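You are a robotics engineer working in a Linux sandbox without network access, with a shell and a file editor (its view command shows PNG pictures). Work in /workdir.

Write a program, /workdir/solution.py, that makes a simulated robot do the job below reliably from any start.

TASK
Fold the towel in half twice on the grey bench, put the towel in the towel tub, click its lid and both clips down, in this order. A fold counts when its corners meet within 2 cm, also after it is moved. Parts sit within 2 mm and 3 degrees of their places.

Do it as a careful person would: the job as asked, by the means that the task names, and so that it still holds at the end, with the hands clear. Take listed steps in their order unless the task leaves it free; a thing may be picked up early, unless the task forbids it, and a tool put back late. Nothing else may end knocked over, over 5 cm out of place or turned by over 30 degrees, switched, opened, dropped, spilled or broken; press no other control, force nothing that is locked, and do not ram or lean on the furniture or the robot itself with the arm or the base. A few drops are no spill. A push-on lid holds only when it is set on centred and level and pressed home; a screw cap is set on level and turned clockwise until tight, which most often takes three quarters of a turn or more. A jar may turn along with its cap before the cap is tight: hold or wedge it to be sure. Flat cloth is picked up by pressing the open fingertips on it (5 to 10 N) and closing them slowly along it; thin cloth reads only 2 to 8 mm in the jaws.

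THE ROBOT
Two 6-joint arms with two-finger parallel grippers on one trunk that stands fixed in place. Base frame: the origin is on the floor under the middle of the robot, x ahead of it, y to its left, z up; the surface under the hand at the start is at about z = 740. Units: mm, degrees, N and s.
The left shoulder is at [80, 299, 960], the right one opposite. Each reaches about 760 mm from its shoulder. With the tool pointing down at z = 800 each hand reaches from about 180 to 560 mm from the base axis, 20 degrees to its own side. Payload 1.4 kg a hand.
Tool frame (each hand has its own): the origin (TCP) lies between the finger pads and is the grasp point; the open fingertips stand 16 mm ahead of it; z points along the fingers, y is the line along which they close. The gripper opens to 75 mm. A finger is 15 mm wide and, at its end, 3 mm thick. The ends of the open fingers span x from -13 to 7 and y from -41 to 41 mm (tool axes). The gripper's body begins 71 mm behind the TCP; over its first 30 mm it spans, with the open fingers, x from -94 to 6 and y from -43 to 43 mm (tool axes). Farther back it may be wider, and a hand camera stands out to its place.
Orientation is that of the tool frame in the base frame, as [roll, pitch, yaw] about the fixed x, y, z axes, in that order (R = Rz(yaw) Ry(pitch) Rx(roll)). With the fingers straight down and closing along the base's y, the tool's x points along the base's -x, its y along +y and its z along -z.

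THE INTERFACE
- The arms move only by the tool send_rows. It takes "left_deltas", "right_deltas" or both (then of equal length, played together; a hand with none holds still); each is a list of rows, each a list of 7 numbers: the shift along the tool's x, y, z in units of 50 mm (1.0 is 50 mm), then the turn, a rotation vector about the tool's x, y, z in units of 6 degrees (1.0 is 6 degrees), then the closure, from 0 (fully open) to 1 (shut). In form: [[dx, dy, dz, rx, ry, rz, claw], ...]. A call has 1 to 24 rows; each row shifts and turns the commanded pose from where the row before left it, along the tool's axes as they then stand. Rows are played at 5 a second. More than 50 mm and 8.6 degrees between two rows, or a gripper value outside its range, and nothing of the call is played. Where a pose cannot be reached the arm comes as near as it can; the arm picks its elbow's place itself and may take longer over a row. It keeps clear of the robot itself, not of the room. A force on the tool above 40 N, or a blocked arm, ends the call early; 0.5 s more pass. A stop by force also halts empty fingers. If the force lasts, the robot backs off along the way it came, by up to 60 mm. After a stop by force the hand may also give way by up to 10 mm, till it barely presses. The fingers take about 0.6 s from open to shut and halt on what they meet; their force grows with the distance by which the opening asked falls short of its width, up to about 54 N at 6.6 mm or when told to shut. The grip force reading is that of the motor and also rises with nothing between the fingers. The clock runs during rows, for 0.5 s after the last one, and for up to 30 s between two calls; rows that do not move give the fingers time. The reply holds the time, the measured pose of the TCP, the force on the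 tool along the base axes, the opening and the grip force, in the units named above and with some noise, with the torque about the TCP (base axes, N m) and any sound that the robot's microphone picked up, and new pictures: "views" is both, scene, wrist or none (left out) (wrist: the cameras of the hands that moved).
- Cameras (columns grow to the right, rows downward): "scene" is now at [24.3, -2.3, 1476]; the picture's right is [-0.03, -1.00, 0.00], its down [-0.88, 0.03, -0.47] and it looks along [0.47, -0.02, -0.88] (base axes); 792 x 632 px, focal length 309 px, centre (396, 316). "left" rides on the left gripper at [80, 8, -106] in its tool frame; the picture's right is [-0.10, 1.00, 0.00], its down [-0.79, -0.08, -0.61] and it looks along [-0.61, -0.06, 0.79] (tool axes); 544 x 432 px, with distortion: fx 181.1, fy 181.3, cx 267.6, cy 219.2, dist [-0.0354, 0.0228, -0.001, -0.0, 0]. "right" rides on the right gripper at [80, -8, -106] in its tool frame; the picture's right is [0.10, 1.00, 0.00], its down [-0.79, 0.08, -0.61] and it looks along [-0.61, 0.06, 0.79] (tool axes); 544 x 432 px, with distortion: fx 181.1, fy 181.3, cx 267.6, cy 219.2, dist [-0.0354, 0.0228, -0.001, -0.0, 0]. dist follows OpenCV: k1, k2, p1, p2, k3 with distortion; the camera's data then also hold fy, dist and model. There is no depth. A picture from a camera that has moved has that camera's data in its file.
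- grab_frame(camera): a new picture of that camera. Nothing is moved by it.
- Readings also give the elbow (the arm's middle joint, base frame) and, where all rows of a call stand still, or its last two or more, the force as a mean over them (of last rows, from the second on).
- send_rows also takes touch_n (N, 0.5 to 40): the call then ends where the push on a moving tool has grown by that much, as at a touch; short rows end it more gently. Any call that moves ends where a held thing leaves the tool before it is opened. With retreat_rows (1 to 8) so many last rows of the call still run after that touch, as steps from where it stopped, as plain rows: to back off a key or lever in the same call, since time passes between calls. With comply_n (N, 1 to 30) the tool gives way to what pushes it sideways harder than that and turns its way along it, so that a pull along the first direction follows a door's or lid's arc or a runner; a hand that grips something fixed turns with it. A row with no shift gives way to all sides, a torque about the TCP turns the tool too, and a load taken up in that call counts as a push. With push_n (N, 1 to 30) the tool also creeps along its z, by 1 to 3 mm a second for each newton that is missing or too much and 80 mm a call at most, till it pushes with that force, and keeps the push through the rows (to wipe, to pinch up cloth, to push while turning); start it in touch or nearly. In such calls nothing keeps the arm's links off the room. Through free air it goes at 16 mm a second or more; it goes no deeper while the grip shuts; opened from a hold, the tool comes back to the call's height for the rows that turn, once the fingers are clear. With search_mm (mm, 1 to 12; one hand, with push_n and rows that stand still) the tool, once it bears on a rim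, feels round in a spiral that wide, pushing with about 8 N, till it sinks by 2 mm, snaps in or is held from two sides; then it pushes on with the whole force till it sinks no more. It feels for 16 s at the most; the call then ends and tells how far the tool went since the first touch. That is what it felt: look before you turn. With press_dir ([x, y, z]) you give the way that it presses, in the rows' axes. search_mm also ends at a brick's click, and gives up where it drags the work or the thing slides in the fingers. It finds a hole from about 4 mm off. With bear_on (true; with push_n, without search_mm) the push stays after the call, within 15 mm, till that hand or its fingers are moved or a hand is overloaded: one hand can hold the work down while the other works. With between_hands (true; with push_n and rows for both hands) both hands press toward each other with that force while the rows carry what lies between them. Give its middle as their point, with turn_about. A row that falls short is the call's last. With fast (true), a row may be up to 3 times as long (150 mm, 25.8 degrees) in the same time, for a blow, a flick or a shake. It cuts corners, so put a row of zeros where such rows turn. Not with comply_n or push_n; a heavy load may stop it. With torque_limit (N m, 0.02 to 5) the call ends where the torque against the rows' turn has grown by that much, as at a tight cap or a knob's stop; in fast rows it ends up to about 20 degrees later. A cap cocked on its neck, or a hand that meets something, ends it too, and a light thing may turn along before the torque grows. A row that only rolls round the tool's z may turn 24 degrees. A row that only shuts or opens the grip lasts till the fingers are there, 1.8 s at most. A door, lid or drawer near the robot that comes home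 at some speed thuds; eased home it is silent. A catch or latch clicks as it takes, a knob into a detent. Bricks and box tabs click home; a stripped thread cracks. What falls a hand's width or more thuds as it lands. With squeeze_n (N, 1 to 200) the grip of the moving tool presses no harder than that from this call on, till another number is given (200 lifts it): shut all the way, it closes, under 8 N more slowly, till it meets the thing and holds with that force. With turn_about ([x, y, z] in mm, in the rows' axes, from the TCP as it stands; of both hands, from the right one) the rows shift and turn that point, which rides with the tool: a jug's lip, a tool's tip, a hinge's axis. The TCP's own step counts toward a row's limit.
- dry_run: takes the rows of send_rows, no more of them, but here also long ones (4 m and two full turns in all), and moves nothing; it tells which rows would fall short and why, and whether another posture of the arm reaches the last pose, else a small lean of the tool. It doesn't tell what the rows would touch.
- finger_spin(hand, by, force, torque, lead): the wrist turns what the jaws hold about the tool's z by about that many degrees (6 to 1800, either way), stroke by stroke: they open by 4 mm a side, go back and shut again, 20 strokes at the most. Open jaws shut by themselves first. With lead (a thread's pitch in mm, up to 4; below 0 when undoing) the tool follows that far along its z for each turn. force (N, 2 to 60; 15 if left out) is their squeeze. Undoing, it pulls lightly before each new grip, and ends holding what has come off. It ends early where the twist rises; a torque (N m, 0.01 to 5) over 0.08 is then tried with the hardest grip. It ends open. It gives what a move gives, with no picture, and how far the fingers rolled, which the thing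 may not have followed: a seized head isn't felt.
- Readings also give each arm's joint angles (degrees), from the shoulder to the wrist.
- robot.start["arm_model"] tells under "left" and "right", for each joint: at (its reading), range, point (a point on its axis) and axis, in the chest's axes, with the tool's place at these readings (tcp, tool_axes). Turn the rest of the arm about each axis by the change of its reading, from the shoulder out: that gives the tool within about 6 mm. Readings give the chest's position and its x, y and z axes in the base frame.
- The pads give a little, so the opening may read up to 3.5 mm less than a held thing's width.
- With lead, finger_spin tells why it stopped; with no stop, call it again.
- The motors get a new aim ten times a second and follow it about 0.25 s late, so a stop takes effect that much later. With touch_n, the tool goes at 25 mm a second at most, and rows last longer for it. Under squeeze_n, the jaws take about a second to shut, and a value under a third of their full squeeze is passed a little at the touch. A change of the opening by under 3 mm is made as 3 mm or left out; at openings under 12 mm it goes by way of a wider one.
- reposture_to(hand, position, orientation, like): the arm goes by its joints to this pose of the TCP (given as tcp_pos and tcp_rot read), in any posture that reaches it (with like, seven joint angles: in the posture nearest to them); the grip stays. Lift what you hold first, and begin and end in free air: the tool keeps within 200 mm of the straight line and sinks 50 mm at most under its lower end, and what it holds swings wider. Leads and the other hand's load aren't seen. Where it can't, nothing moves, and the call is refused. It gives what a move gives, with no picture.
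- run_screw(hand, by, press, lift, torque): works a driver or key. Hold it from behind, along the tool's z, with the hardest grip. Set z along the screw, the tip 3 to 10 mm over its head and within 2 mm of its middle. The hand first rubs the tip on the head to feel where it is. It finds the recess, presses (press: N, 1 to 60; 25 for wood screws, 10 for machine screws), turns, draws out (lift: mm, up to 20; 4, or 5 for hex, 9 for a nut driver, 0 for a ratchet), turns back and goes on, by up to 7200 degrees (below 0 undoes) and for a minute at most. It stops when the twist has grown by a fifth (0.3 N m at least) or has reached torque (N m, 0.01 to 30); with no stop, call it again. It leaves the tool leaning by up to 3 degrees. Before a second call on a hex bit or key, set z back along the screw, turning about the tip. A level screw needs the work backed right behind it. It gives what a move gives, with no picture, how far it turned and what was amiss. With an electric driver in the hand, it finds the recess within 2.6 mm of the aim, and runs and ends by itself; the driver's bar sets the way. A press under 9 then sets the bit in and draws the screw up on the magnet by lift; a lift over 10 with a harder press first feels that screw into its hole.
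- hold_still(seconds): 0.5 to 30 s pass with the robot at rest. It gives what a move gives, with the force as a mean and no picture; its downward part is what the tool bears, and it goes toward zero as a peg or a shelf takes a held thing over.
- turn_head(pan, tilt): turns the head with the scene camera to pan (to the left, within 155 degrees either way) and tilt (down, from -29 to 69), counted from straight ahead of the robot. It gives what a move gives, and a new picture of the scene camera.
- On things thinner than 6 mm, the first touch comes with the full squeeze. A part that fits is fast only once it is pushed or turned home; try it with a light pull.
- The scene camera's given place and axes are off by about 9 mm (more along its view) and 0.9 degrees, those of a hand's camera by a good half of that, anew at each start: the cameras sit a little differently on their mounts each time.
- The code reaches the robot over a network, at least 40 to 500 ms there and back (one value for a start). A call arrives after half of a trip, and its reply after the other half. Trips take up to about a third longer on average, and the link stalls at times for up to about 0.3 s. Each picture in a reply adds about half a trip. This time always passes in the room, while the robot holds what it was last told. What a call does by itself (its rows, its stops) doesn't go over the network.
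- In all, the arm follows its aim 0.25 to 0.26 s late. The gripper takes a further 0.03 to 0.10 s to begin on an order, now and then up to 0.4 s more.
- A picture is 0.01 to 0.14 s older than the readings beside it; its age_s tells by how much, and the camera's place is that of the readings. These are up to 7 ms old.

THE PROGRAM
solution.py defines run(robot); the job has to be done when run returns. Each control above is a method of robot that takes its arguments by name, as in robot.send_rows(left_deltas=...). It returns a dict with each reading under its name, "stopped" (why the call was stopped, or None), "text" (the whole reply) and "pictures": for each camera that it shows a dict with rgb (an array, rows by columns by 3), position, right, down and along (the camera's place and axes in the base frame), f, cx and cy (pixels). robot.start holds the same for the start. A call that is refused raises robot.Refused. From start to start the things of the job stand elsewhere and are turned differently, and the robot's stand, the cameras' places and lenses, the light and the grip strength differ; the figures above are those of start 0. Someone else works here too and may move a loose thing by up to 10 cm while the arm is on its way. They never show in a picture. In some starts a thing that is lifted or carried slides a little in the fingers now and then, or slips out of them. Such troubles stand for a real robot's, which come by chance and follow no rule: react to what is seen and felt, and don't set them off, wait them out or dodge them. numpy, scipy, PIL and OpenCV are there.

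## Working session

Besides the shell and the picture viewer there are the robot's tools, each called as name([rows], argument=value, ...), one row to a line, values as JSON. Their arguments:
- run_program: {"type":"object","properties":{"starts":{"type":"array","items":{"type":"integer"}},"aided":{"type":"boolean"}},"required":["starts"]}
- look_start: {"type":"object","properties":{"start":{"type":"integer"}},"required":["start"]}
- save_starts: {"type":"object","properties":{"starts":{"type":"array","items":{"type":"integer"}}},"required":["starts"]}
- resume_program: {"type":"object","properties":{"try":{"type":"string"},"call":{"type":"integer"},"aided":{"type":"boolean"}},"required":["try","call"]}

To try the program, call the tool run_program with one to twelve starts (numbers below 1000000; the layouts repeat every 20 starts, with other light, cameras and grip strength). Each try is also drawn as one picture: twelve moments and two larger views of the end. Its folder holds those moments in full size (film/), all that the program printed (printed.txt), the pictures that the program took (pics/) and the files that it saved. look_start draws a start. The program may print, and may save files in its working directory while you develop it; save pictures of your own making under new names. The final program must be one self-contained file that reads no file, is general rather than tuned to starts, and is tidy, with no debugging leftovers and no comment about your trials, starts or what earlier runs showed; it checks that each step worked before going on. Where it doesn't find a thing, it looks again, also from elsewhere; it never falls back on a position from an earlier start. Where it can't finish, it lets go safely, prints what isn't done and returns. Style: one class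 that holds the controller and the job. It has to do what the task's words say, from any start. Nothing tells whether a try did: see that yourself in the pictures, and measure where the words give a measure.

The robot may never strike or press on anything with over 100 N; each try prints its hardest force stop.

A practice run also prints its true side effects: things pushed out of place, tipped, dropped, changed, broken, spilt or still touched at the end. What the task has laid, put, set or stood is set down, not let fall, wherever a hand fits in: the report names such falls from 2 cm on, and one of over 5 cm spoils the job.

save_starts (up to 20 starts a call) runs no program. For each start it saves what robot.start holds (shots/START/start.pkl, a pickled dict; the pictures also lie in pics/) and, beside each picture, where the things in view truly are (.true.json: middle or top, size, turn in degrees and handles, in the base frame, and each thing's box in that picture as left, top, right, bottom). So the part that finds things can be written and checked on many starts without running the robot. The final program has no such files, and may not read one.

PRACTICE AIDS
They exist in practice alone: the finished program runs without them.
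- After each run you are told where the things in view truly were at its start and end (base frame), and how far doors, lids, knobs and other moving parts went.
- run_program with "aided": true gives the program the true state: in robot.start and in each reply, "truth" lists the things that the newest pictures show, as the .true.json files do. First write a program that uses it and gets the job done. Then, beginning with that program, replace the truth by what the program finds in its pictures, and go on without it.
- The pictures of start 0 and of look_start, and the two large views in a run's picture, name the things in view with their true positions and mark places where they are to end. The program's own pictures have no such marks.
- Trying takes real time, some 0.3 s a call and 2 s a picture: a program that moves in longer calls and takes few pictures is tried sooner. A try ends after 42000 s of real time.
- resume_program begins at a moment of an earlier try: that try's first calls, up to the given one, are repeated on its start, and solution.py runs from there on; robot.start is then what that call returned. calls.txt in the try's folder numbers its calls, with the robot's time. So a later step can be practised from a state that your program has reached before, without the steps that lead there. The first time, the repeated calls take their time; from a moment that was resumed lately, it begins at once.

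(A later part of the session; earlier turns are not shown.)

run_program(starts=[0,6,1,4,7,10,12,16], aided=true)

```text
start 0: the program ran to its end; ended at 36 s after 17 calls; force stops 0; side effects: none; picture: runs/005_start0/film.png
truly, at the start (base frame, mm): towel middle [389.0, -105.0, 742.0], its own corners [[247.0, -282.0, 743.0], [527.0, -281.0, 741.0], [538.0, 70.0, 741.0], [243.0, 71.0, 741.0]], 95% lying open; grey bench top [469.0, 350.0, 740.0], turned -90.0 degrees; towel tub top [608.0, 284.0, 744.0], turned -103.0 degrees; towel tub middle [608.0, 284.0, 769.0], turned -103.0 degrees; blue tub lid middle [340.0, 230.0, 758.0], turned 95.0 degrees; right tub clip middle [328.0, 362.0, 754.0], turned to 99.8 degrees (shut 0.0, open 100.0); left tub clip middle [352.0, 98.0, 754.0], turned to 99.8 degrees (shut 0.0, open 100.0); crumpled t-shirt middle [372.0, 545.0, 770.0], its own corners (two of the hem, then the upper outer ends) [[295.0, 565.0, 742.0], [361.0, 516.0, 744.0], [360.0, 459.0, 741.0], [317.0, 634.0, 741.0]], the middle of its top edge [471.0, 520.0, 749.0], 18% lying open
truly, at the end (base frame, mm): towel middle [418.0, -211.0, 756.0], its own corners [[325.0, -235.0, 741.0], [362.0, -307.0, 743.0], [450.0, -54.0, 741.0], [403.0, -332.0, 722.0]], 24% lying open; grey bench top [469.0, 350.0, 740.0], turned -90.0 degrees; towel tub top [608.0, 284.0, 744.0], turned -103.0 degrees; towel tub middle [608.0, 284.0, 769.0], turned -103.0 degrees; blue tub lid middle [340.0, 230.0, 758.0], turned 95.0 degrees; crumpled t-shirt middle [372.0, 545.0, 770.0], its own corners (two of the hem, then the upper outer ends) [[295.0, 565.0, 742.0], [361.0, 516.0, 744.0], [360.0, 459.0, 741.0], [317.0, 634.0, 741.0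]], the middle of its top edge [471.0, 520.0, 749.0], 18% lying open; right tub clip middle [328.0, 362.0, 754.0], turned to 99.8 degrees (shut 0.0, open 100.0); folded orange t-shirt middle [372.0, 835.0, 771.0], turned -89.0 degrees; folded orange t-shirt middle [381.0, 828.0, 750.0], turned -91.0 degrees
truly, parts that move: right tub clip turns from 0 (shut) to 100 (open) degrees: 99.8 at the start, 99.8 to 99.8 on the way, 99.8 at the end; left tub clip turns from 0 (shut) to 100 (open) degrees: 99.8 at the start, 99.8 to 99.8 on the way, 99.8 at the end
 [4.7, -3.3, -0.5] T [0.09, 0.03, 0.02] op 0.0 41.1 stop None 
25.2 arc r p [ 394.5 -239.4  846.8] err [-2.7  0.6  1. ] [0.2 0.  0.3] F [-5.0, -1.6, -0.4] T [0.03, -0.05, -0.03] op 1.2 54.0 stop None 
   TOWEL (400, 90) [[380.0, -247.0, 822.0], [362.0, -307.0, 743.0], [450.0, -54.0, 741.0], [404.0, -333.0, 723.0]] [429.0, -211.0, 761.0] 842.0 0.24 real 419
27.2 arc l p [346.2  26.3 794.7] err [ 2.6 -2.7  3.8] [-0.1 -0.5  0.2] F [3.0, -3.1, -0.3] T [0.07, 0.04, 0.0] op 0.0 41.2 stop None 
27.2 arc r p [ 343.6 -237.8  794.1] err [-0.   2.2  3.2] [ 0.3 -0.3  0.2] F [-3.0, -0.9, 1.7] T [0.04, -0.03, 0.05] op 1.2 54.4 stop None 
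   TOWEL (345, 35) [[329.0, -245.0, 766.0], [362.0, -307.0, 743.0], [450.0, -54.0, 741.0], [404.0, -332.0, 722.0]] [422.0, -211.0, 757.0] 815.0 0.24 real 452
28.8 arc l p [331.8  26.8 768.5] err [ 3.2 -2.2  2.6] [-0.1 -0.4  0.2] F [0.5, -0.3, 0.6] T [0.02, 0.03, -0.01] op 0.0 41.2 stop None 
28.8 arc r p [ 329.  -236.1  768.3] err [0.4 3.9 2.4] [ 0.4 -0.3  0.2] F [0.6, -0.7, 0.9] T [-0.05, 0.05, 0.01] op 1.2 53.6 stop None 
   TOWEL (330, 10) [[322.0, -231.0, 741.0], [361.0, -307.0, 743.0], [450.0, -54.0, 741.0], [402.0, -332.0, 721.0]] [416.0, -211.0, 755.0] 809.0 0.24 real 478
30.3 open l p [330.1  27.5 767. ] err [ 1.5 -1.5  1.1] [-0.1 -0.4  0.1] F [-0.5, 0.5, -0.3] T [-0.01, 0.03, -0.01] op 44.6 0.1 stop None 
30.3 open r p [ 326.8 -236.5  767.5] err [-1.8  3.5  1.6] [0.4 0.  0.1] F [-1.3, -0.5, 0.3] T [-0.03, -0.03, 0.02] op 45.3 0.0 stop None 
   TOWEL open [[325.0, -235.0, 741.0], [362.0, -307.0, 743.0], [450.0, -54.0, 741.0], [403.0, -332.0, 722.0]] [418.0, -211.0, 756.0] 810.0 0.24 real 501
32.3 off l p [329.2  28.1 832.8] err [ 0.6 -0.9 -3.1] [ 0.2 -0.1  0.1] F [-1.2, 0.6, -0.4] T [-0.03, 0.0, -0.01] op 44.6 0.2 stop None 
32.3 off r p [ 326.8 -236.4  835.4] err [-1.8  3.6 -0.5] [0.3 0.2 0.4] F [-0.4, -0.3, -1.2] T [0.03, 0.01, 0.02] op 45.3 0.1 stop None 
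   TOWEL off [[325.0, -235.0, 741.0], [362.0, -307.0, 743.0], [450.0, -54.0, 741.0], [403.0, -332.0, 722.0]] [418.0, -211.0, 756.0] 810.0 0.24 real 513
36.0 park l p [259.9 556.9 979.2] err [-0.1 -3.1 -0.8] [-0.  -0.4  0.3] F [-3.9, -4.5, -2.9] T [0.02, -0.05, -0.01] op 44.6 0.0 stop None 
36.0 park r p [ 259.6 -559.1  979.8] err [-0.4  0.9 -0.2] [ 0.3 -0.3  0.5] F [2.9, -1.0, 0.6] T [-0.01, 0.06, 0.0] op 45.3 0.0 stop None 
   TOWEL end [[325.0, -235.0, 741.0], [362.0, -307.0, 743.0], [450.0, -54.0, 741.0], [403.0, -332.0, 722.0]] [418.0, -211.0, 756.0] 810.0 0.24 real 530

start 6: the program ran to its end; ended at 37 s after 17 calls; force stops 0; side effects: none; picture: runs/005_start6/film.png
truly, at the start (base frame, mm): towel middle [389.0, -155.0, 742.0], its own corners [[247.0, -332.0, 743.0], [527.0, -331.0, 741.0], [538.0, 20.0, 741.0], [243.0, 21.0, 741.0]], 95% lying open; grey bench top [469.0, 300.0, 740.0], turned -90.0 degrees; towel tub top [614.0, 160.0, 744.0], turned 168.0 degrees; towel tub middle [614.0, 160.0, 769.0], turned 168.0 degrees; blue tub lid middle [332.0, 173.0, 758.0], turned -92.0 degrees; right tub clip middle [327.0, 40.0, 754.0], turned to 99.9 degrees (shut 0.0, open 100.0); left tub clip middle [337.0, 305.0, 754.0], turned to 99.9 degrees (shut 0.0, open 100.0); crumpled t-shirt middle [372.0, 495.0, 770.0], its own corners (two of the hem, then the upper outer ends) [[295.0, 515.0, 742.0], [361.0, 466.0, 744.0], [360.0, 409.0, 741.0], [317.0, 584.0, 741.0]], the middle of its top edge [471.0, 470.0, 749.0], 18% lying open
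truly, at the end (base frame, mm): towel middle [388.0, -157.0, 742.0], its own corners [[249.0, -337.0, 742.0], [527.0, -331.0, 741.0], [537.0, 20.0, 741.0], [238.0, 18.0, 741.0]], 94% lying open; grey bench top [469.0, 300.0, 740.0], turned -90.0 degrees; towel tub top [614.0, 160.0, 744.0], turned 168.0 degrees; towel tub middle [614.0, 160.0, 769.0], turned 168.0 degrees; blue tub lid middle [332.0, 173.0, 758.0], turned -92.0 degrees; crumpled t-shirt middle [372.0, 495.0, 770.0], its own corners (two of the hem, then the upper outer ends) [[295.0, 515.0, 742.0], [361.0, 466.0, 744.0], [360.0, 409.0, 741.0], [317.0, 584.0, 741.0]], the middle of its top edge [471.0, 470.0, 749.0], 18% lying open; folded orange t-shirt middle [372.0, 785.0, 771.0], turned -89.0 degrees; folded orange t-shirt middle [381.0, 778.0, 750.0], turned -91.0 degrees; left tub clip middle [337.0, 305.0, 754.0], turned to 99.9 degrees (shut 0.0, open 100.0)
truly, parts that move: right tub clip turns from 0 (shut) to 100 (open) degrees: 99.9 at the start, 99.9 to 99.9 on the way, 99.9 at the end; left tub clip turns from 0 (shut) to 100 (open) degrees: 99.9 at the start, 99.9 to 99.9 on the way, 99.9 at the end
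 0.7 0.2] F [6.7, -7.1, -0.8] T [0.04, -0.03, 0.03] op 0.0 38.3 stop None 
24.8 arc r p [ 401.1 -282.2  846.8] err [ 3.9 -2.2  1. ] [-0.1  0.1 -0.3] F [1.6, -0.2, -0.2] T [0.02, 0.04, 0.01] op 0.0 41.9 stop None 
   TOWEL (400, 90) [[249.0, -337.0, 742.0], [527.0, -331.0, 741.0], [537.0, 20.0, 741.0], [238.0, 18.0, 741.0]] [388.0, -157.0, 742.0] 763.0 0.94 real 172
26.8 arc l p [341.  -29.9 790.5] err [-2.6  1.1 -0.4] [ 0.4  0.7 -0.2] F [2.7, -1.0, 0.4] T [0.07, 0.04, -0.06] op 0.0 38.5 stop None 
26.8 arc r p [ 347.4 -282.2  794.3] err [ 3.8 -2.2  3.4] [-0.3 -0.3 -0.4] F [0.0, 1.3, 2.3] T [-0.03, 0.07, -0.06] op 0.0 42.0 stop None 
   TOWEL (345, 35) [[249.0, -337.0, 742.0], [527.0, -331.0, 741.0], [537.0, 20.0, 741.0], [238.0, 18.0, 741.0]] [388.0, -157.0, 742.0] 763.0 0.94 real 183
28.7 arc l p [326.8 -28.9 766.9] err [-1.8  2.1  1. ] [ 0.1  0.5 -0.1] F [4.0, -4.1, -1.0] T [0.04, 0.05, -0.03] op 0.0 38.5 stop None 
28.7 arc r p [ 332.8 -282.1  769.1] err [ 4.2 -2.1  3.2] [-0.3 -0.1 -0.2] F [0.2, 0.2, 1.1] T [-0.04, 0.03, 0.02] op 0.0 42.1 stop None 
   TOWEL (330, 10) [[249.0, -337.0, 742.0], [527.0, -331.0, 741.0], [537.0, 20.0, 741.0], [238.0, 18.0, 741.0]] [388.0, -157.0, 742.0] 763.0 0.94 real 192
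30.5 open l p [326.5 -28.4 766.4] err [-2.1  2.6  0.5] [ 0.2  0.6 -0.2] F [-0.1, 0.6, 0.8] T [0.04, -0.01, -0.02] op 45.6 0.0 stop None 
30.5 open r p [ 331.8 -281.2  767.8] err [ 3.2 -1.2  1.9] [-0.1 -0.2 -0.4] F [-0.3, 0.0, 0.9] T [-0.02, -0.03, 0.01] op 45.3 0.1 stop None 
   TOWEL open [[249.0, -337.0, 742.0], [527.0, -331.0, 741.0], [537.0, 20.0, 741.0], [238.0, 18.0, 741.0]] [388.0, -157.0, 742.0] 763.0 0.94 real 199
32.6 off l p [327.5 -28.8 833.6] err [-1.1  2.2 -2.3] [ 0.6  0.9 -0.2] F [-1.0, 1.6, -0.5] T [-0.07, -0.01, -0.03] op 45.6 0.0 stop None 
32.6 off r p [ 328.3 -281.2  834.3] err [-0.3 -1.2 -1.6] [-0.1  0.2 -0.2] F [-1.5, -0.4, -1.7] T [0.01, -0.04, 0.01] op 45.3 0.1 stop None 
   TOWEL off [[249.0, -337.0, 742.0], [527.0, -331.0, 741.0], [537.0, 20.0, 741.0], [238.0, 18.0, 741.0]] [388.0, -157.0, 742.0] 763.0 0.94 real 210
36.7 park l p [257.5 560.7 984.5] err [-2.5  0.7  4.5] [0.4 0.6 0.1] F [-4.0, -4.9, -3.9] T [0.01, -0.01, 0.02] op 45.6 0.0 stop None 
36.7 park r p [ 262.3 -560.6  980.4] err [ 2.3 -0.6  0.4] [-0.2 -0.1  0.3] F [-1.3, 2.9, -2.0] T [0.0, 0.0, -0.02] op 45.3 0.0 stop None 
   TOWEL end [[249.0, -337.0, 742.0], [527.0, -331.0, 741.0], [537.0, 20.0, 741.0], [238.0, 18.0, 741.0]] [388.0, -157.0, 742.0] 763.0 0.94 real 226

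start 1: the program ran to its end; ended at 28 s after 13 calls; force stops 0; side effects: none; picture: runs/005_start1/film.png
truly, at the start (base frame, mm): towel middle [389.0, -105.0, 742.0], its own corners [[247.0, -282.0, 743.0], [527.0, -281.0, 741.0], [538.0, 70.0, 741.0], [243.0, 71.0, 741.0]], 95% lying open; grey bench top [469.0, 350.0, 740.0], turned -90.0 degrees; towel tub top [600.0, 241.0, 744.0], turned -95.0 degrees; towel tub middle [600.0, 241.0, 769.0], turned -95.0 degrees; blue tub lid middle [337.0, 254.0, 758.0], turned -92.0 degrees; right tub clip middle [333.0, 121.0, 754.0], turned to 99.9 degrees (shut 0.0, open 100.0); left tub clip middle [340.0, 386.0, 754.0], turned to 99.9 degrees (shut 0.0, open 100.0); crumpled t-shirt middle [372.0, 545.0, 770.0], its own corners (two of the hem, then the upper outer ends) [[295.0, 565.0, 742.0], [361.0, 516.0, 744.0], [360.0, 459.0, 741.0], [317.0, 634.0, 741.0]], the middle of its top edge [471.0, 520.0, 749.0], 18% lying open
truly, at the end (base frame, mm): towel middle [467.0, -106.0, 744.0], its own corners [[541.0, -276.0, 750.0], [519.0, -286.0, 741.0], [543.0, 69.0, 741.0], [498.0, 59.0, 744.0]], 47% lying open; grey bench top [469.0, 350.0, 740.0], turned -90.0 degrees; towel tub top [600.0, 241.0, 744.0], turned -95.0 degrees; towel tub middle [600.0, 241.0, 769.0], turned -95.0 degrees; blue tub lid middle [337.0, 254.0, 758.0], turned -92.0 degrees; crumpled t-shirt middle [372.0, 545.0, 770.0], its own corners (two of the hem, then the upper outer ends) [[295.0, 565.0, 742.0], [361.0, 516.0, 744.0], [360.0, 459.0, 741.0], [317.0, 634.0, 741.0]], the middle of its top edge [471.0, 520.0, 749.0], 18% lying open; left tub clip middle [340.0, 386.0, 754.0], turned to 99.9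 degrees (shut 0.0, open 100.0); folded orange t-shirt middle [372.0, 835.0, 771.0], turned -89.0 degrees; folded orange t-shirt middle [381.0, 828.0, 750.0], turned -91.0 degrees
truly, parts that move: right tub clip turns from 0 (shut) to 100 (open) degrees: 99.9 at the start, 99.9 to 99.9 on the way, 99.9 at the end; left tub clip turns from 0 (shut) to 100 (open) degrees: 99.9 at the start, 99.9 to 99.9 on the way, 99.9 at the end
839.6] err [-2.6 -1.5 -2.1] [-0.4  0.8 -0.2] F [0.1, -0.3, 0.5] T [-0.04, 0.08, 0.0] op 2.2 55.9 stop None 
17.7 arc r p [ 445.7 -260.   839.2] err [-5.4 -0.  -2.5] [0.5 1.1 0.1] F [-2.8, 0.1, 0.2] T [-0.03, 0.06, 0.02] op 1.9 55.9 stop None 
   TOWEL 0.75 [[456.0, -282.0, 820.0], [516.0, -286.0, 741.0], [524.0, 69.0, 741.0], [448.0, 60.0, 821.0]] [438.0, -108.0, 762.0] 836.0 0.5 real 312
19.4 arc l p [491.6  47.8 782.7] err [-3.6 -1.2 -3.8] [-0.4  1.  -0.2] F [-5.0, 3.0, 0.4] T [-0.04, 0.06, -0.02] op 2.2 55.5 stop None 
19.4 arc r p [ 493.9 -258.5  784.3] err [-5.3  1.5 -2.2] [ 0.3  0.9 -0.1] F [-2.3, -0.7, 1.6] T [-0.05, 0.05, 0.01] op 1.9 55.3 stop None 
   TOWEL 0.93 [[507.0, -278.0, 768.0], [516.0, -286.0, 741.0], [531.0, 69.0, 741.0], [496.0, 60.0, 764.0]] [455.0, -108.0, 746.0] 781.0 0.46 real 348
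20.5 arc l p [509.2  46.5 764.1] err [-4.7 -2.5 -2.4] [-0.5  0.9  0.1] F [-7.5, 4.5, 2.7] T [-0.04, 0.04, 0.03] op 2.2 56.2 stop None 
20.5 arc r p [ 511.8 -258.8  765.2] err [-6.1  1.2 -1.3] [0.4 1.  0. ] F [0.2, 0.6, 0.0] T [-0.04, 0.08, -0.03] op 1.9 55.9 stop None 
   TOWEL 1 [[525.0, -279.0, 752.0], [518.0, -286.0, 741.0], [551.0, 65.0, 741.0], [514.0, 58.0, 745.0]] [469.0, -106.0, 743.0] 762.0 0.46 real 372
21.6 open l p [514.1  45.5 766.7] err [ 0.2 -3.5  0.2] [-0.5 -0.4  0. ] F [-0.2, 0.1, 0.6] T [0.0, 0.05, -0.01] op 44.6 0.1 stop None 
21.6 open r p [ 513.8 -258.5  765.5] err [-4.1  1.5 -1. ] [0.4 0.7 0. ] F [-0.3, -0.2, 0.1] T [-0.01, 0.02, 0.0] op 45.3 0.0 stop None 
   TOWEL open [[541.0, -276.0, 750.0], [519.0, -286.0, 741.0], [543.0, 68.0, 741.0], [499.0, 60.0, 744.0]] [467.0, -106.0, 744.0] 769.0 0.47 real 393
23.2 off l p [510.9  49.7 828.5] err [-3.   0.7 -8. ] [0.3 0.6 0.1] F [-0.2, 0.4, -1.0] T [-0.01, -0.06, 0.01] op 45.0 0.1 stop None 
23.2 off r p [ 515.4 -260.4  831. ] err [-2.5 -0.4 -5.5] [ 0.4  0.7 -0.1] F [-0.3, 0.1, -1.3] T [0.03, -0.03, -0.02] op 45.3 0.0 stop None 
   TOWEL off [[541.0, -276.0, 750.0], [519.0, -286.0, 741.0], [543.0, 69.0, 741.0], [498.0, 59.0, 744.0]] [467.0, -106.0, 744.0] 769.0 0.47 real 410
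28.3 park l p [259.2 560.3 976.3] err [-0.8  0.3 -3.7] [-0.   0.4 -0.3] F [0.6, 1.2, 0.0] T [-0.01, 0.02, -0.06] op 45.0 0.1 stop None 
28.3 park r p [ 258.8 -561.1  978. ] err [-1.2 -1.1 -2. ] [0.2 0.3 0.1] F [-1.2, 2.2, -0.6] T [-0.05, 0.0, -0.02] op 45.3 0.1 stop None 
   TOWEL end [[541.0, -276.0, 750.0], [519.0, -286.0, 741.0], [543.0, 69.0, 741.0], [498.0, 59.0, 744.0]] [467.0, -106.0, 744.0] 769.0 0.47 real 430

start 4: the program ran to its end; ended at 26 s after 13 calls; force stops 0; side effects: none; picture: runs/005_start4/film.png
truly, at the start (base frame, mm): towel middle [389.0, -155.0, 742.0], its own corners [[247.0, -332.0, 743.0], [527.0, -331.0, 741.0], [538.0, 20.0, 741.0], [243.0, 21.0, 741.0]], 95% lying open; grey bench top [469.0, 300.0, 740.0], turned -90.0 degrees; towel tub top [599.0, 161.0, 744.0], turned 96.0 degrees; towel tub middle [599.0, 161.0, 769.0], turned 96.0 degrees; blue tub lid middle [336.0, 170.0, 758.0], turned -86.0 degrees; crumpled t-shirt middle [372.0, 495.0, 770.0], its own corners (two of the hem, then the upper outer ends) [[295.0, 515.0, 742.0], [361.0, 466.0, 744.0], [360.0, 409.0, 741.0], [317.0, 584.0, 741.0]], the middle of its top edge [471.0, 470.0, 749.0], 18% lying open; right tub clip middle [345.0, 38.0, 754.0], turned to 99.9 degrees (shut 0.0, open 100.0); left tub clip middle [328.0, 303.0, 754.0], turned to 99.9 degrees (shut 0.0, open 100.0); folded orange t-shirt middle [372.0, 785.0, 771.0], turned -89.0 degrees; folded orange t-shirt middle [381.0, 778.0, 750.0], turned -91.0 degrees
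truly, at the end (base frame, mm): towel middle [390.0, -155.0, 742.0], its own corners [[249.0, -330.0, 743.0], [527.0, -331.0, 741.0], [538.0, 20.0, 741.0], [246.0, 20.0, 741.0]], 94% lying open; grey bench top [469.0, 300.0, 740.0], turned -90.0 degrees; towel tub top [599.0, 161.0, 744.0], turned 96.0 degrees; towel tub middle [599.0, 161.0, 769.0], turned 96.0 degrees; blue tub lid middle [336.0, 170.0, 758.0], turned -86.0 degrees; crumpled t-shirt middle [372.0, 495.0, 770.0], its own corners (two of the hem, then the upper outer ends) [[295.0, 515.0, 742.0], [361.0, 466.0, 744.0], [360.0, 409.0, 741.0], [317.0, 584.0, 741.0]], the middle of its top edge [471.0, 470.0, 749.0], 18% lying open; folded orange t-shirt middle [372.0, 785.0, 771.0], turned -89.0 degrees; folded orange t-shirt middle [381.0, 778.0, 750.0], turned -91.0 degrees; left tub clip middle [328.0, 303.0, 754.0], turned to 99.9 degrees (shut 0.0, open 100.0)
truly, parts that move: right tub clip turns from 0 (shut) to 100 (open) degrees: 99.9 at the start, 99.9 to 99.9 on the way, 99.9 at the end; left tub clip turns from 0 (shut) to 100 (open) degrees: 99.9 at the start, 99.9 to 99.9 on the way, 99.9 at the end
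1.2  2.2] [-0.   0.2  0.1] F [-8.5, 7.9, -0.9] T [-0.08, -0.05, 0.02] op 0.0 36.2 stop None 
15.5 arc r p [ 455.7 -309.2  842.8] err [-0.4  0.8  1.1] [ 0.2 -0.   0.1] F [0.5, 0.4, 0.8] T [-0.01, 0.07, 0.02] op 0.0 44.4 stop None 
   TOWEL 0.75 [[249.0, -330.0, 743.0], [527.0, -331.0, 741.0], [538.0, 20.0, 741.0], [246.0, 20.0, 741.0]] [390.0, -155.0, 742.0] 765.0 0.94 real 167
17.2 arc l p [493.2  -2.4 788.1] err [-3.4 -1.4  1.6] [-0.   0.4  0.1] F [-5.2, 5.4, -0.7] T [-0.03, 0.02, 0.02] op 0.0 36.5 stop None 
17.2 arc r p [ 498.6 -308.4  787.2] err [-2.   1.6  0.7] [-0.1  0.1  0.2] F [-2.7, -0.4, 0.5] T [0.02, 0.08, -0.02] op 0.0 44.5 stop None 
   TOWEL 0.93 [[249.0, -330.0, 743.0], [527.0, -331.0, 741.0], [538.0, 20.0, 741.0], [246.0, 20.0, 741.0]] [390.0, -155.0, 742.0] 765.0 0.94 real 175
18.3 arc l p [512.2  -2.9 768.6] err [-1.7 -1.9  2.1] [-0.2  0.3  0.1] F [-2.3, 2.2, 0.3] T [0.01, 0.06, 0.04] op 0.0 36.1 stop None 
18.3 arc r p [ 516.7 -309.2  767.5] err [-1.2  0.8  1. ] [ 0.  -0.1  0.1] F [-4.1, 0.8, 0.9] T [-0.03, -0.03, -0.05] op 0.0 44.0 stop None 
   TOWEL 1 [[249.0, -330.0, 743.0], [527.0, -331.0, 741.0], [538.0, 20.0, 741.0], [246.0, 20.0, 741.0]] [390.0, -155.0, 742.0] 765.0 0.94 real 182
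19.6 open l p [512.1  -1.9 766. ] err [-1.8 -0.9 -0.5] [ 0.1 -0.  -0. ] F [-0.1, 0.2, 0.1] T [-0.03, -0.01, -0.01] op 45.2 0.0 stop None 
19.6 open r p [ 518.3 -308.4  767.8] err [0.4 1.6 1.3] [ 0.  -0.3  0.1] F [0.0, -0.4, 0.7] T [-0.03, -0.04, 0.04] op 45.0 0.0 stop None 
   TOWEL open [[249.0, -330.0, 743.0], [527.0, -331.0, 741.0], [538.0, 20.0, 741.0], [246.0, 20.0, 741.0]] [390.0, -155.0, 742.0] 765.0 0.94 real 188
21.3 off l p [512.1  -1.3 830.5] err [-1.8 -0.3 -6. ] [ 0.4  0.4 -0.1] F [-0.7, 1.3, -0.2] T [0.0, 0.0, -0.01] op 45.2 0.0 stop None 
21.3 off r p [ 517.  -309.4  833.8] err [-0.9  0.6 -2.7] [-0.   0.1  0. ] F [0.2, 0.0, -0.7] T [-0.02, -0.07, -0.03] op 45.0 0.0 stop None 
   TOWEL off [[249.0, -330.0, 743.0], [527.0, -331.0, 741.0], [538.0, 20.0, 741.0], [246.0, 20.0, 741.0]] [390.0, -155.0, 742.0] 765.0 0.94 real 198
26.2 park l p [259.1 559.2 980.1] err [-0.9 -0.8  0.1] [-0.   0.  -0.2] F [-3.6, -5.7, -2.4] T [0.01, 0.01, 0.04] op 45.2 0.1 stop None 
26.2 park r p [ 260.3 -560.   979.5] err [ 0.3  0.  -0.5] [-0.2 -0.3  0.4] F [-2.0, 3.0, -2.3] T [-0.05, 0.02, 0.01] op 45.0 0.1 stop None 
   TOWEL end [[249.0, -330.0, 743.0], [527.0, -331.0, 741.0], [538.0, 20.0, 741.0], [246.0, 20.0, 741.0]] [390.0, -155.0, 742.0] 765.0 0.94 real 219

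start 7: the program ran to its end; ended at 38 s after 13 calls; force stops 0; side effects: none; picture: runs/005_start7/film.png
truly, at the start (base frame, mm): towel middle [389.0, -155.0, 742.0], its own corners [[247.0, -332.0, 743.0], [527.0, -331.0, 741.0], [538.0, 20.0, 741.0], [243.0, 21.0, 741.0]], 95% lying open; grey bench top [469.0, 300.0, 740.0], turned -90.0 degrees; towel tub top [595.0, 138.0, 744.0], turned -3.0 degrees; towel tub middle [595.0, 138.0, 769.0], turned -3.0 degrees; blue tub lid middle [339.0, 156.0, 758.0], turned -94.0 degrees; right tub clip middle [331.0, 24.0, 754.0], turned to 99.9 degrees (shut 0.0, open 100.0); left tub clip middle [347.0, 289.0, 754.0], turned to 99.9 degrees (shut 0.0, open 100.0); crumpled t-shirt middle [372.0, 495.0, 770.0], its own corners (two of the hem, then the upper outer ends) [[295.0, 515.0, 742.0], [361.0, 466.0, 744.0], [360.0, 409.0, 741.0], [317.0, 584.0, 741.0]], the middle of its top edge [471.0, 470.0, 749.0], 18% lying open
truly, at the end (base frame, mm): towel middle [459.0, -150.0, 742.0], its own corners [[552.0, -325.0, 753.0], [524.0, -313.0, 741.0], [479.0, 38.0, 741.0], [545.0, 17.0, 758.0]], 58% lying open; grey bench top [469.0, 300.0, 740.0], turned -90.0 degrees; towel tub top [595.0, 138.0, 744.0], turned -3.0 degrees; towel tub middle [595.0, 138.0, 769.0], turned -3.0 degrees; blue tub lid middle [339.0, 156.0, 758.0], turned -94.0 degrees; crumpled t-shirt middle [372.0, 495.0, 770.0], its own corners (two of the hem, then the upper outer ends) [[295.0, 515.0, 742.0], [361.0, 466.0, 744.0], [360.0, 409.0, 741.0], [317.0, 584.0, 741.0]], the middle of its top edge [471.0, 470.0, 749.0], 18% lying open; folded orange t-shirt middle [372.0, 785.0, 771.0], turned -89.0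 degrees; folded orange t-shirt middle [381.0, 778.0, 750.0], turned -91.0 degrees; left tub clip middle [347.0, 289.0, 754.0], turned to 99.9 degrees (shut 0.0, open 100.0)
truly, parts that move: right tub clip turns from 0 (shut) to 100 (open) degrees: 99.9 at the start, 99.9 to 100 on the way, 100 at the end; left tub clip turns from 0 (shut) to 100 (open) degrees: 99.9 at the start, 99.9 to 99.9 on the way, 99.9 at the end
 -4.5 843.5] err [-3.4 -3.5  1.8] [-0.7  0.8 -0.3] F [-6.6, 5.0, 0.1] T [-0.09, 0.07, 0.0] op 1.8 59.9 stop None 
24.9 arc r p [ 446.6 -307.4  840.6] err [-3.5  2.6 -1.1] [0.3 0.8 0.3] F [-3.3, 0.3, -0.3] T [0.01, 0.07, 0.0] op 2.1 59.7 stop None 
   TOWEL 0.75 [[440.0, -322.0, 826.0], [523.0, -314.0, 741.0], [475.0, 39.0, 741.0], [432.0, 7.0, 821.0]] [428.0, -151.0, 766.0] 841.0 0.47 real 480
27.1 arc l p [492.1  -3.9 785.6] err [-2.8 -2.9 -0.9] [-0.8  0.5 -0.4] F [6.3, -7.4, -2.3] T [0.03, 0.1, -0.02] op 1.8 60.6 stop None 
27.1 arc r p [ 495.3 -305.7  785.8] err [-3.6  4.3 -0.7] [0.3 0.7 0.2] F [-3.1, 0.3, 1.8] T [0.01, 0.1, 0.02] op 2.1 60.0 stop None 
   TOWEL 0.93 [[490.0, -322.0, 772.0], [523.0, -314.0, 741.0], [478.0, 38.0, 741.0], [483.0, 10.0, 764.0]] [448.0, -150.0, 747.0] 787.0 0.45 real 524
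28.7 arc l p [511.5  -5.1 766.7] err [-2.4 -4.1  0.2] [-0.7  0.5 -0.2] F [-4.2, 3.0, 0.2] T [-0.03, 0.07, 0.0] op 1.8 59.8 stop None 
28.7 arc r p [ 513.5 -306.2  767.7] err [-4.4  3.8  1.2] [0.3 0.4 0.3] F [-2.2, -0.2, 0.4] T [-0.03, 0.11, -0.03] op 2.1 59.8 stop None 
   TOWEL 1 [[509.0, -323.0, 753.0], [524.0, -314.0, 741.0], [479.0, 38.0, 741.0], [503.0, 10.0, 747.0]] [456.0, -150.0, 744.0] 769.0 0.5 real 555
30.2 open l p [513.1  -2.2 766.3] err [-0.8 -1.2 -0.2] [-0.3  0.3 -0.1] F [-1.9, 2.0, 0.3] T [0.0, 0.0, -0.03] op 45.3 0.1 stop None 
30.2 open r p [ 515.9 -308.3  768.5] err [-2.   1.7  2. ] [0.1 0.2 0. ] F [-3.3, -0.3, 0.6] T [0.08, 0.0, 0.0] op 45.0 0.0 stop None 
   TOWEL open [[552.0, -325.0, 753.0], [524.0, -313.0, 741.0], [479.0, 38.0, 741.0], [512.0, 11.0, 769.0]] [459.0, -150.0, 743.0] 769.0 0.57 real 580
32.2 off l p [511.5   0.6 830.6] err [-2.4  1.6 -5.9] [ 0.2  0.7 -0.1] F [-4.7, 3.2, -0.3] T [-0.08, 0.01, -0.02] op 45.3 0.0 stop None 
32.2 off r p [ 517.4 -310.4  835.5] err [-0.5 -0.4 -1. ] [0.1 0.1 0. ] F [0.1, 0.4, -1.1] T [-0.03, -0.03, -0.01] op 45.0 0.1 stop None 
   TOWEL off [[552.0, -325.0, 753.0], [524.0, -313.0, 741.0], [479.0, 38.0, 741.0], [545.0, 17.0, 758.0]] [459.0, -150.0, 742.0] 758.0 0.58 real 605
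37.5 park l p [261.9 556.5 979.3] err [ 1.9 -3.5 -0.7] [-0.   0.1 -0. ] F [-3.5, -5.9, -2.6] T [0.06, 0.0, -0.01] op 45.3 0.0 stop None 
37.5 park r p [ 259.2 -558.5  978.6] err [-0.8  1.5 -1.4] [-0.4 -0.2  0.1] F [-2.8, 5.2, -4.2] T [-0.02, 0.02, -0.04] op 45.0 0.1 stop None 
   TOWEL end [[552.0, -325.0, 753.0], [524.0, -313.0, 741.0], [479.0, 38.0, 741.0], [545.0, 17.0, 758.0]] [459.0, -150.0, 742.0] 758.0 0.58 real 625

start 10: the program ran to its end; ended at 40 s after 25 calls; force stops 0; side effects: none; picture: runs/005_start10/film.png
truly, at the start (base frame, mm): towel middle [401.0, -167.0, 742.0], its own corners [[258.0, -343.0, 743.0], [539.0, -343.0, 741.0], [550.0, 8.0, 741.0], [255.0, 10.0, 741.0]], 93% lying open; grey bench top [469.0, 300.0, 740.0], turned -90.0 degrees; towel tub top [584.0, 193.0, 744.0], turned 93.0 degrees; towel tub middle [584.0, 193.0, 769.0], turned 93.0 degrees; blue tub lid middle [340.0, 162.0, 758.0], turned -87.0 degrees; right tub clip middle [347.0, 30.0, 754.0], turned to 99.9 degrees (shut 0.0, open 100.0); left tub clip middle [334.0, 294.0, 754.0], turned to 99.9 degrees (shut 0.0, open 100.0); crumpled t-shirt middle [372.0, 495.0, 770.0], its own corners (two of the hem, then the upper outer ends) [[295.0, 515.0, 742.0], [361.0, 466.0, 744.0], [360.0, 409.0, 741.0], [317.0, 584.0, 741.0]], the middle of its top edge [471.0, 470.0, 749.0], 18% lying open
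truly, at the end (base frame, mm): towel middle [401.0, -167.0, 742.0], its own corners [[258.0, -343.0, 743.0], [539.0, -343.0, 741.0], [550.0, 8.0, 741.0], [255.0, 10.0, 741.0]], 93% lying open; grey bench top [469.0, 300.0, 740.0], turned -90.0 degrees; towel tub top [577.0, 194.0, 744.0], turned 93.0 degrees; towel tub middle [577.0, 194.0, 769.0], turned 93.0 degrees; blue tub lid middle [351.0, 162.0, 758.0], turned -86.0 degrees; right tub clip middle [360.0, 30.0, 754.0], turned to 98.8 degrees (shut 0.0, open 100.0); left tub clip middle [342.0, 294.0, 754.0], turned to 98.4 degrees (shut 0.0, open 100.0); crumpled t-shirt middle [372.0, 495.0, 770.0], its own corners (two of the hem, then the upper outer ends) [[295.0, 515.0, 742.0], [361.0, 466.0, 744.0], [360.0, 409.0, 741.0], [317.0, 584.0, 741.0]], the middle of its top edge [471.0, 470.0, 749.0], 18% lying open
truly, parts that move: right tub clip turns from 0 (shut) to 100 (open) degrees: 99.9 at the start, 98.8 to 99.9 on the way, 98.8 at the end; left tub clip turns from 0 (shut) to 100 (open) degrees: 99.9 at the start, 98.4 to 99.9 on the way, 98.4 at the end
.6] T [0.01, -0.05, 0.05] op 0.0 44.1 stop None 
   LID 10 [351.0, 162.0, 758.0] -86.0 0 [740.0, 777.0] clips [343.0, 281.0, 750.0] 98.4 [359.0, 43.0, 750.0] 98.8 TUB [584.0, 193.0, 769.0] 93.0 0 real 118
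      felt left [ 0.2 -0.2  0.3] dq [ 0.3 -0.2  0.1 -0.4  0.   0.2] resid [0.39, 0.01, 0.22, 0.0, 0.03, 0.02]
30.1 press15 l p [586.5 210.9 790.8] err [-1.9  3.  -1.3] [0.1 0.3 0.3] F [3.1, -0.1, 0.4] T [0.02, -0.03, -0.02] op 0.0 44.1 stop None 
   LID 15 [351.0, 162.0, 758.0] -86.0 0 [740.0, 777.0] clips [343.0, 281.0, 750.0] 98.4 [359.0, 43.0, 750.0] 98.8 TUB [584.0, 193.0, 769.0] 93.0 0 real 125
      felt left [-0.4 -0.   0.2] dq [ 0.2  0.7 -1.8  0.7  0.   0.1] resid [0.29, 1.02, -2.53, 0.03, 0.02, 0.02]
31.7 press20 l p [565.7 213.9 769. ] err [-1.   3.   0.4] [-0.  -0.   0.1] F [1.1, 0.2, 0.5] T [0.02, 0.02, -0.02] op 0.0 44.2 stop None 
   LID 20 [351.0, 162.0, 758.0] -86.0 0 [740.0, 777.0] clips [343.0, 281.0, 750.0] 98.4 [359.0, 43.0, 750.0] 98.8 TUB [584.0, 193.0, 769.0] 93.0 0 real 130
      felt left [-0.6 -0.  -0.2] dq [ 0.3  1.  -1.9  1.   0.   0.2] resid [0.42, 1.19, -2.9, 0.04, 0.03, 0.04]
33.1 press25 l p [556.7 215.  761.1] err [12.8  0.8 13.6] [-0.3 -3.6  0.2] F [6.1, -2.5, 3.0] T [-0.06, 0.01, 0.02] op 0.0 44.4 stop None 
   LID 25 [351.0, 162.0, 758.0] -86.0 0 [740.0, 777.0] clips [343.0, 281.0, 750.0] 98.4 [359.0, 43.0, 750.0] 98.8 TUB [584.0, 193.0, 769.0] 93.0 0 real 136
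      felt left [-2.2  0.2 -3.6] dq [ 0.2  2.7 -2.   3.  -0.4  0.1] resid [0.24, 1.67, -4.2, 0.05, 0.02, 0.02]
34.7 press30 l p [548.2 217.1 759.4] err [27.9 -0.6 30.6] [-1.1 -7.   0.3] F [-5.7, 2.1, 9.4] T [-0.05, -0.08, 0.06] op 0.0 44.5 stop None 
   LID 30 [351.0, 162.0, 758.0] -86.0 0 [740.0, 777.0] clips [343.0, 281.0, 750.0] 98.4 [359.0, 43.0, 750.0] 98.8 TUB [577.0, 194.0, 769.0] 93.0 0 real 143
      felt left [-3.   0.6 -8.4] dq [ 0.4  4.2 -0.1  3.  -0.3  0.1] resid [0.64, 1.22, -2.86, 0.03, 0.03, 0.02]
37.9 unload l p [642.9 203.2 869.7] err [-2.4  3.  -6.1] [0.1 1.  0.2] F [-6.2, 1.2, -1.0] T [0.0, -0.02, 0.0] op 0.0 43.9 stop None 
39.2 open l p [643.4 203.5 869. ] err [-1.9  3.3 -6.8] [0.  0.8 0.3] F [1.4, -0.8, -0.5] T [0.0, -0.01, -0.03] op 75.0 0.0 stop None 
40.4 up l p [624.8 203.1 944.5] err [-0.5  2.9 -1.3] [-0.2 -0.3  0. ] F [-3.1, 0.2, 1.1] T [-0.04, -0.05, -0.03] op 75.0 0.1 stop None 
   LID end [351.0, 162.0, 758.0] -86.0 0 [740.0, 777.0] clips [343.0, 281.0, 750.0] 98.4 [359.0, 43.0, 750.0] 98.8 TUB [577.0, 194.0, 769.0] 93.0 0 real 168

start 12: the program ran to its end; ended at 40 s after 25 calls; force stops 0; side effects: none; picture: runs/005_start12/film.png
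truly, at the start (base frame, mm): towel middle [360.0, -105.0, 742.0], its own corners [[204.0, -270.0, 743.0], [483.0, -292.0, 741.0], [522.0, 57.0, 741.0], [228.0, 82.0, 741.0]], 94% lying open; grey bench top [469.0, 350.0, 740.0], turned -90.0 degrees; towel tub top [602.0, 313.0, 744.0], turned -81.0 degrees; towel tub middle [602.0, 313.0, 769.0], turned -81.0 degrees; blue tub lid middle [350.0, 229.0, 758.0], turned -92.0 degrees; left tub clip middle [355.0, 362.0, 754.0], turned to 99.9 degrees (shut 0.0, open 100.0); right tub clip middle [345.0, 97.0, 754.0], turned to 99.9 degrees (shut 0.0, open 100.0); crumpled t-shirt middle [372.0, 545.0, 770.0], its own corners (two of the hem, then the upper outer ends) [[295.0, 565.0, 742.0], [361.0, 516.0, 744.0], [360.0, 459.0, 741.0], [317.0, 634.0, 741.0]], the middle of its top edge [471.0, 520.0, 749.0], 18% lying open
truly, at the end (base frame, mm): towel middle [360.0, -105.0, 742.0], its own corners [[204.0, -270.0, 743.0], [483.0, -292.0, 741.0], [522.0, 57.0, 741.0], [228.0, 82.0, 741.0]], 94% lying open; grey bench top [469.0, 350.0, 740.0], turned -90.0 degrees; towel tub middle [604.0, 314.0, 769.0], turned -81.0 degrees; blue tub lid middle [604.0, 314.0, 808.0], turned -81.0 degrees; left tub clip middle [584.0, 445.0, 803.0], turned to 99.9 degrees (shut 0.0, open 100.0); right tub clip middle [625.0, 183.0, 803.0], turned to 99.9 degrees (shut 0.0, open 100.0); crumpled t-shirt middle [372.0, 545.0, 770.0], its own corners (two of the hem, then the upper outer ends) [[295.0, 565.0, 742.0], [361.0, 516.0, 744.0], [360.0, 459.0, 741.0], [317.0, 634.0, 741.0]], the middle of its top edge [471.0, 520.0, 749.0], 18% lying open
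truly, parts that move: left tub clip turns from 0 (shut) to 100 (open) degrees: 99.9 at the start, 99.9 to 99.9 on the way, 99.9 at the end; right tub clip turns from 0 (shut) to 100 (open) degrees: 99.9 at the start, 99.9 to 99.9 on the way, 99.9 at the end
10 [602.0, 314.0, 808.0] -81.0 0 [789.0, 826.0] clips [584.0, 431.0, 800.0] 99.9 [620.0, 196.0, 799.0] 99.9 TUB [602.0, 314.0, 769.0] -81.0 0 real 170
      felt left [ 0.   0.1 -9. ] dq [ 0.1  3.3  2.1  4.  -0.   0. ] resid [0.18, -0.01, 0.08, -0.0, 0.01, 0.01]
29.9 press15 l p [597.  314.6 818.4] err [59.3  3.3 63.1] [  0.4 -14.5   0.1] F [-2.6, -0.9, 12.7] T [0.05, -0.5, 0.0] op 59.5 54.2 stop None 
   LID 15 [602.0, 314.0, 808.0] -81.0 0 [789.0, 826.0] clips [584.0, 431.0, 799.0] 99.9 [620.0, 196.0, 799.0] 99.9 TUB [602.0, 314.0, 769.0] -81.0 0 real 182
      felt left [ -0.4   0.  -13.5] dq [ 0.2  5.2  2.7  6.6 -0.2  0. ] resid [0.28, 0.22, -0.58, 0.01, 0.02, 0.01]
31.3 press20 l p [595.7 314.8 817.6] err [82.8  4.2 81.6] [  0.7 -19.6   0.2] F [0.0, -0.1, 18.0] T [-0.07, 0.12, 0.06] op 59.5 53.9 stop None 
   LID 20 [602.0, 314.0, 808.0] -81.0 0 [789.0, 826.0] clips [584.0, 431.0, 799.0] 99.9 [620.0, 196.0, 799.0] 99.9 TUB [602.0, 314.0, 769.0] -81.0 0 real 191
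      felt left [ -0.4   0.  -18.6] dq [ 0.2  7.   4.1  8.6 -0.3  0.1] resid [0.27, 0.1, -0.24, 0.01, 0.02, 0.02]
32.7 press25 l p [593.4 314.3 814.7] err [106.    4.5  95.7] [  0.8 -24.3   0.2] F [-0.4, 1.0, 22.9] T [-0.08, -0.28, -0.04] op 59.5 54.1 stop None 
   LID 25 [602.0, 314.0, 808.0] -81.0 0 [789.0, 826.0] clips [584.0, 431.0, 799.0] 99.9 [620.0, 196.0, 799.0] 99.9 TUB [602.0, 314.0, 769.0] -81.0 0 real 201
      felt left [ -0.6   0.  -23.1] dq [ 0.2  8.5  5.6 10.2 -0.4  0. ] resid [0.27, -0.13, 0.42, -0.01, 0.02, 0.01]
34.1 press30 l p [591.  314.  808.9] err [129.7   5.  104.4] [  1.1 -29.1   0.2] F [2.9, 0.1, 26.6] T [-0.07, 0.05, 0.02] op 59.5 54.1 stop None 
   LID 30 [602.0, 314.0, 808.0] -81.0 0 [789.0, 826.0] clips [584.0, 431.0, 799.0] 99.9 [620.0, 196.0, 799.0] 99.9 TUB [602.0, 314.0, 769.0] -81.0 0 real 211
      felt left [ -1.7  -0.1 -26.6] dq [ 0.1 10.   6.3 13.  -0.6  0.1] resid [0.1, 0.01, -0.02, 0.0, 0.01, 0.02]
37.3 unload l p [603.2 314.8 822.4] err [-1.8  1.3 -5.1] [0.1 0.7 0.1] F [-5.8, 0.0, -2.0] T [0.02, -0.19, 0.01] op 59.5 54.4 stop None 
38.3 open l p [603.3 314.3 822.8] err [-1.7  0.8 -4.7] [0.1 0.7 0.1] F [-0.5, 0.2, -1.3] T [-0.04, -0.04, -0.03] op 74.9 0.1 stop None 
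39.5 up l p [583.8 314.3 894.1] err [-1.2  0.8 -3.4] [-0.   0.6  0.1] F [0.7, 0.3, -1.4] T [0.01, -0.06, 0.0] op 74.9 0.0 stop None 
   LID end [604.0, 314.0, 808.0] -81.0 0 [789.0, 826.0] clips [586.0, 431.0, 799.0] 99.9 [623.0, 196.0, 799.0] 99.9 TUB [604.0, 314.0, 769.0] -81.0 0 real 250

start 16: the program ran to its end; ended at 39 s after 25 calls; force stops 0; side effects: none; picture: runs/005_start16/film.png
truly, at the start (base frame, mm): towel middle [395.0, -116.0, 742.0], its own corners [[253.0, -294.0, 743.0], [534.0, -292.0, 741.0], [543.0, 59.0, 741.0], [248.0, 59.0, 741.0]], 93% lying open; grey bench top [469.0, 350.0, 740.0], turned -90.0 degrees; towel tub top [600.0, 267.0, 744.0], turned -85.0 degrees; towel tub middle [600.0, 267.0, 769.0], turned -85.0 degrees; blue tub lid middle [336.0, 231.0, 758.0], turned 84.0 degrees; left tub clip middle [322.0, 99.0, 754.0], turned to 99.8 degrees (shut 0.0, open 100.0); right tub clip middle [350.0, 363.0, 754.0], turned to 99.8 degrees (shut 0.0, open 100.0); crumpled t-shirt middle [372.0, 545.0, 770.0], its own corners (two of the hem, then the upper outer ends) [[295.0, 565.0, 742.0], [361.0, 516.0, 744.0], [360.0, 459.0, 741.0], [317.0, 634.0, 741.0]], the middle of its top edge [471.0, 520.0, 749.0], 18% lying open
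truly, at the end (base frame, mm): towel middle [395.0, -116.0, 742.0], its own corners [[253.0, -294.0, 743.0], [534.0, -292.0, 741.0], [543.0, 59.0, 741.0], [248.0, 59.0, 741.0]], 93% lying open; grey bench top [469.0, 350.0, 740.0], turned -90.0 degrees; towel tub middle [601.0, 268.0, 769.0], turned -85.0 degrees; blue tub lid middle [601.0, 268.0, 808.0], turned 95.0 degrees; right tub clip middle [589.0, 400.0, 803.0], turned to 99.7 degrees (shut 0.0, open 100.0); left tub clip middle [613.0, 136.0, 803.0], turned to 99.7 degrees (shut 0.0, open 100.0); crumpled t-shirt middle [372.0, 545.0, 770.0], its own corners (two of the hem, then the upper outer ends) [[295.0, 565.0, 742.0], [361.0, 516.0, 744.0], [360.0, 459.0, 741.0], [317.0, 634.0, 741.0]], the middle of its top edge [471.0, 520.0, 749.0], 18% lying open
truly, parts that move: left tub clip turns from 0 (shut) to 100 (open) degrees: 99.8 at the start, 99.7 to 99.8 on the way, 99.7 at the end; right tub clip turns from 0 (shut) to 100 (open) degrees: 99.8 at the start, 99.7 to 99.8 on the way, 99.7 at the end
[600.0, 267.0, 808.0] 95.0 0 [789.0, 826.0] clips [610.0, 149.0, 799.0] 99.7 [589.0, 386.0, 799.0] 99.7 TUB [600.0, 267.0, 769.0] -85.0 0 real 175
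      felt left [ 0.1  0.1 -9.4] dq [-0.   3.6  1.8  3.6 -0.3  0. ] resid [0.07, 0.13, -0.33, 0.0, 0.0, -0.0]
29.7 press15 l p [598.7 268.6 820. ] err [56.  -1.9 63.9] [ -0.6 -13.9   0.3] F [-6.7, -0.1, 13.3] T [-0.07, -0.6, -0.07] op 59.6 49.9 stop None 
   LID 15 [600.0, 267.0, 808.0] 95.0 0 [789.0, 826.0] clips [610.0, 149.0, 799.0] 99.7 [589.0, 386.0, 799.0] 99.7 TUB [600.0, 267.0, 769.0] -85.0 0 real 186
      felt left [ -0.1   0.2 -14.2] dq [ 0.1  5.5  2.8  5.7 -0.5 -0. ] resid [0.22, 0.25, -0.59, 0.01, 0.01, -0.01]
31.1 press20 l p [597.2 267.9 819.4] err [77.6 -3.5 82.6] [ -0.6 -18.5   0.3] F [1.3, 0.2, 18.4] T [-0.07, -0.18, -0.07] op 59.6 50.0 stop None 
   LID 20 [600.0, 267.0, 808.0] 95.0 0 [789.0, 826.0] clips [610.0, 149.0, 799.0] 99.7 [589.0, 386.0, 799.0] 99.7 TUB [600.0, 267.0, 769.0] -85.0 0 real 198
      felt left [  0.1   0.2 -19.2] dq [-0.   7.2  4.2  7.2 -0.7 -0. ] resid [0.09, 0.04, -0.05, -0.0, 0.0, -0.02]
32.5 press25 l p [594.3 268.4 816.9] err [98.5 -4.1 97.3] [ -0.9 -23.2   0.2] F [2.7, -1.2, 24.7] T [0.12, 0.01, -0.01] op 59.6 49.9 stop None 
   LID 25 [600.0, 267.0, 808.0] 95.0 0 [789.0, 826.0] clips [610.0, 149.0, 799.0] 99.7 [589.0, 386.0, 799.0] 99.7 TUB [600.0, 267.0, 769.0] -85.0 0 real 208
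      felt left [ -0.3   0.2 -23.9] dq [ 0.1  9.1  4.9  9.2 -0.9  0. ] resid [0.22, 0.27, -0.65, 0.01, 0.01, -0.01]
33.9 press30 l p [591.9 267.8 811.1] err [120.6  -5.8 106.5] [ -1.  -27.5   0.1] F [1.1, -0.4, 27.1] T [-0.11, -0.21, -0.03] op 59.6 50.2 stop None 
   LID 30 [600.0, 267.0, 808.0] 95.0 0 [789.0, 826.0] clips [610.0, 149.0, 799.0] 99.7 [589.0, 386.0, 799.0] 99.7 TUB [600.0, 267.0, 769.0] -85.0 0 real 218
      felt left [ -1.    0.2 -27.6] dq [-0.  10.3  6.3 10.8 -1.1  0.2] resid [0.06, -0.04, 0.13, -0.0, 0.0, 0.0]
37.1 unload l p [602.9 268.5 822.6] err [-2.6  0.5 -3.9] [-0.1  0.6  0.2] F [-5.0, 0.8, -1.7] T [-0.04, -0.19, -0.02] op 59.6 50.5 stop None 
38.2 open l p [603.8 268.2 824.5] err [-1.7  0.2 -2. ] [-0.2  0.5  0.1] F [-1.3, -0.1, 0.2] T [0.0, 0.01, 0.0] op 74.4 0.0 stop None 
39.4 up l p [584.2 268.4 891.2] err [-1.3  0.4 -5.3] [-0.1  0.6  0. ] F [-0.6, 0.7, -1.8] T [-0.04, -0.03, -0.05] op 74.4 0.1 stop None 
   LID end [601.0, 268.0, 808.0] 95.0 0 [789.0, 826.0] clips [611.0, 149.0, 799.0] 99.7 [590.0, 386.0, 799.0] 99.7 TUB [601.0, 268.0, 769.0] -85.0 0 real 256
```

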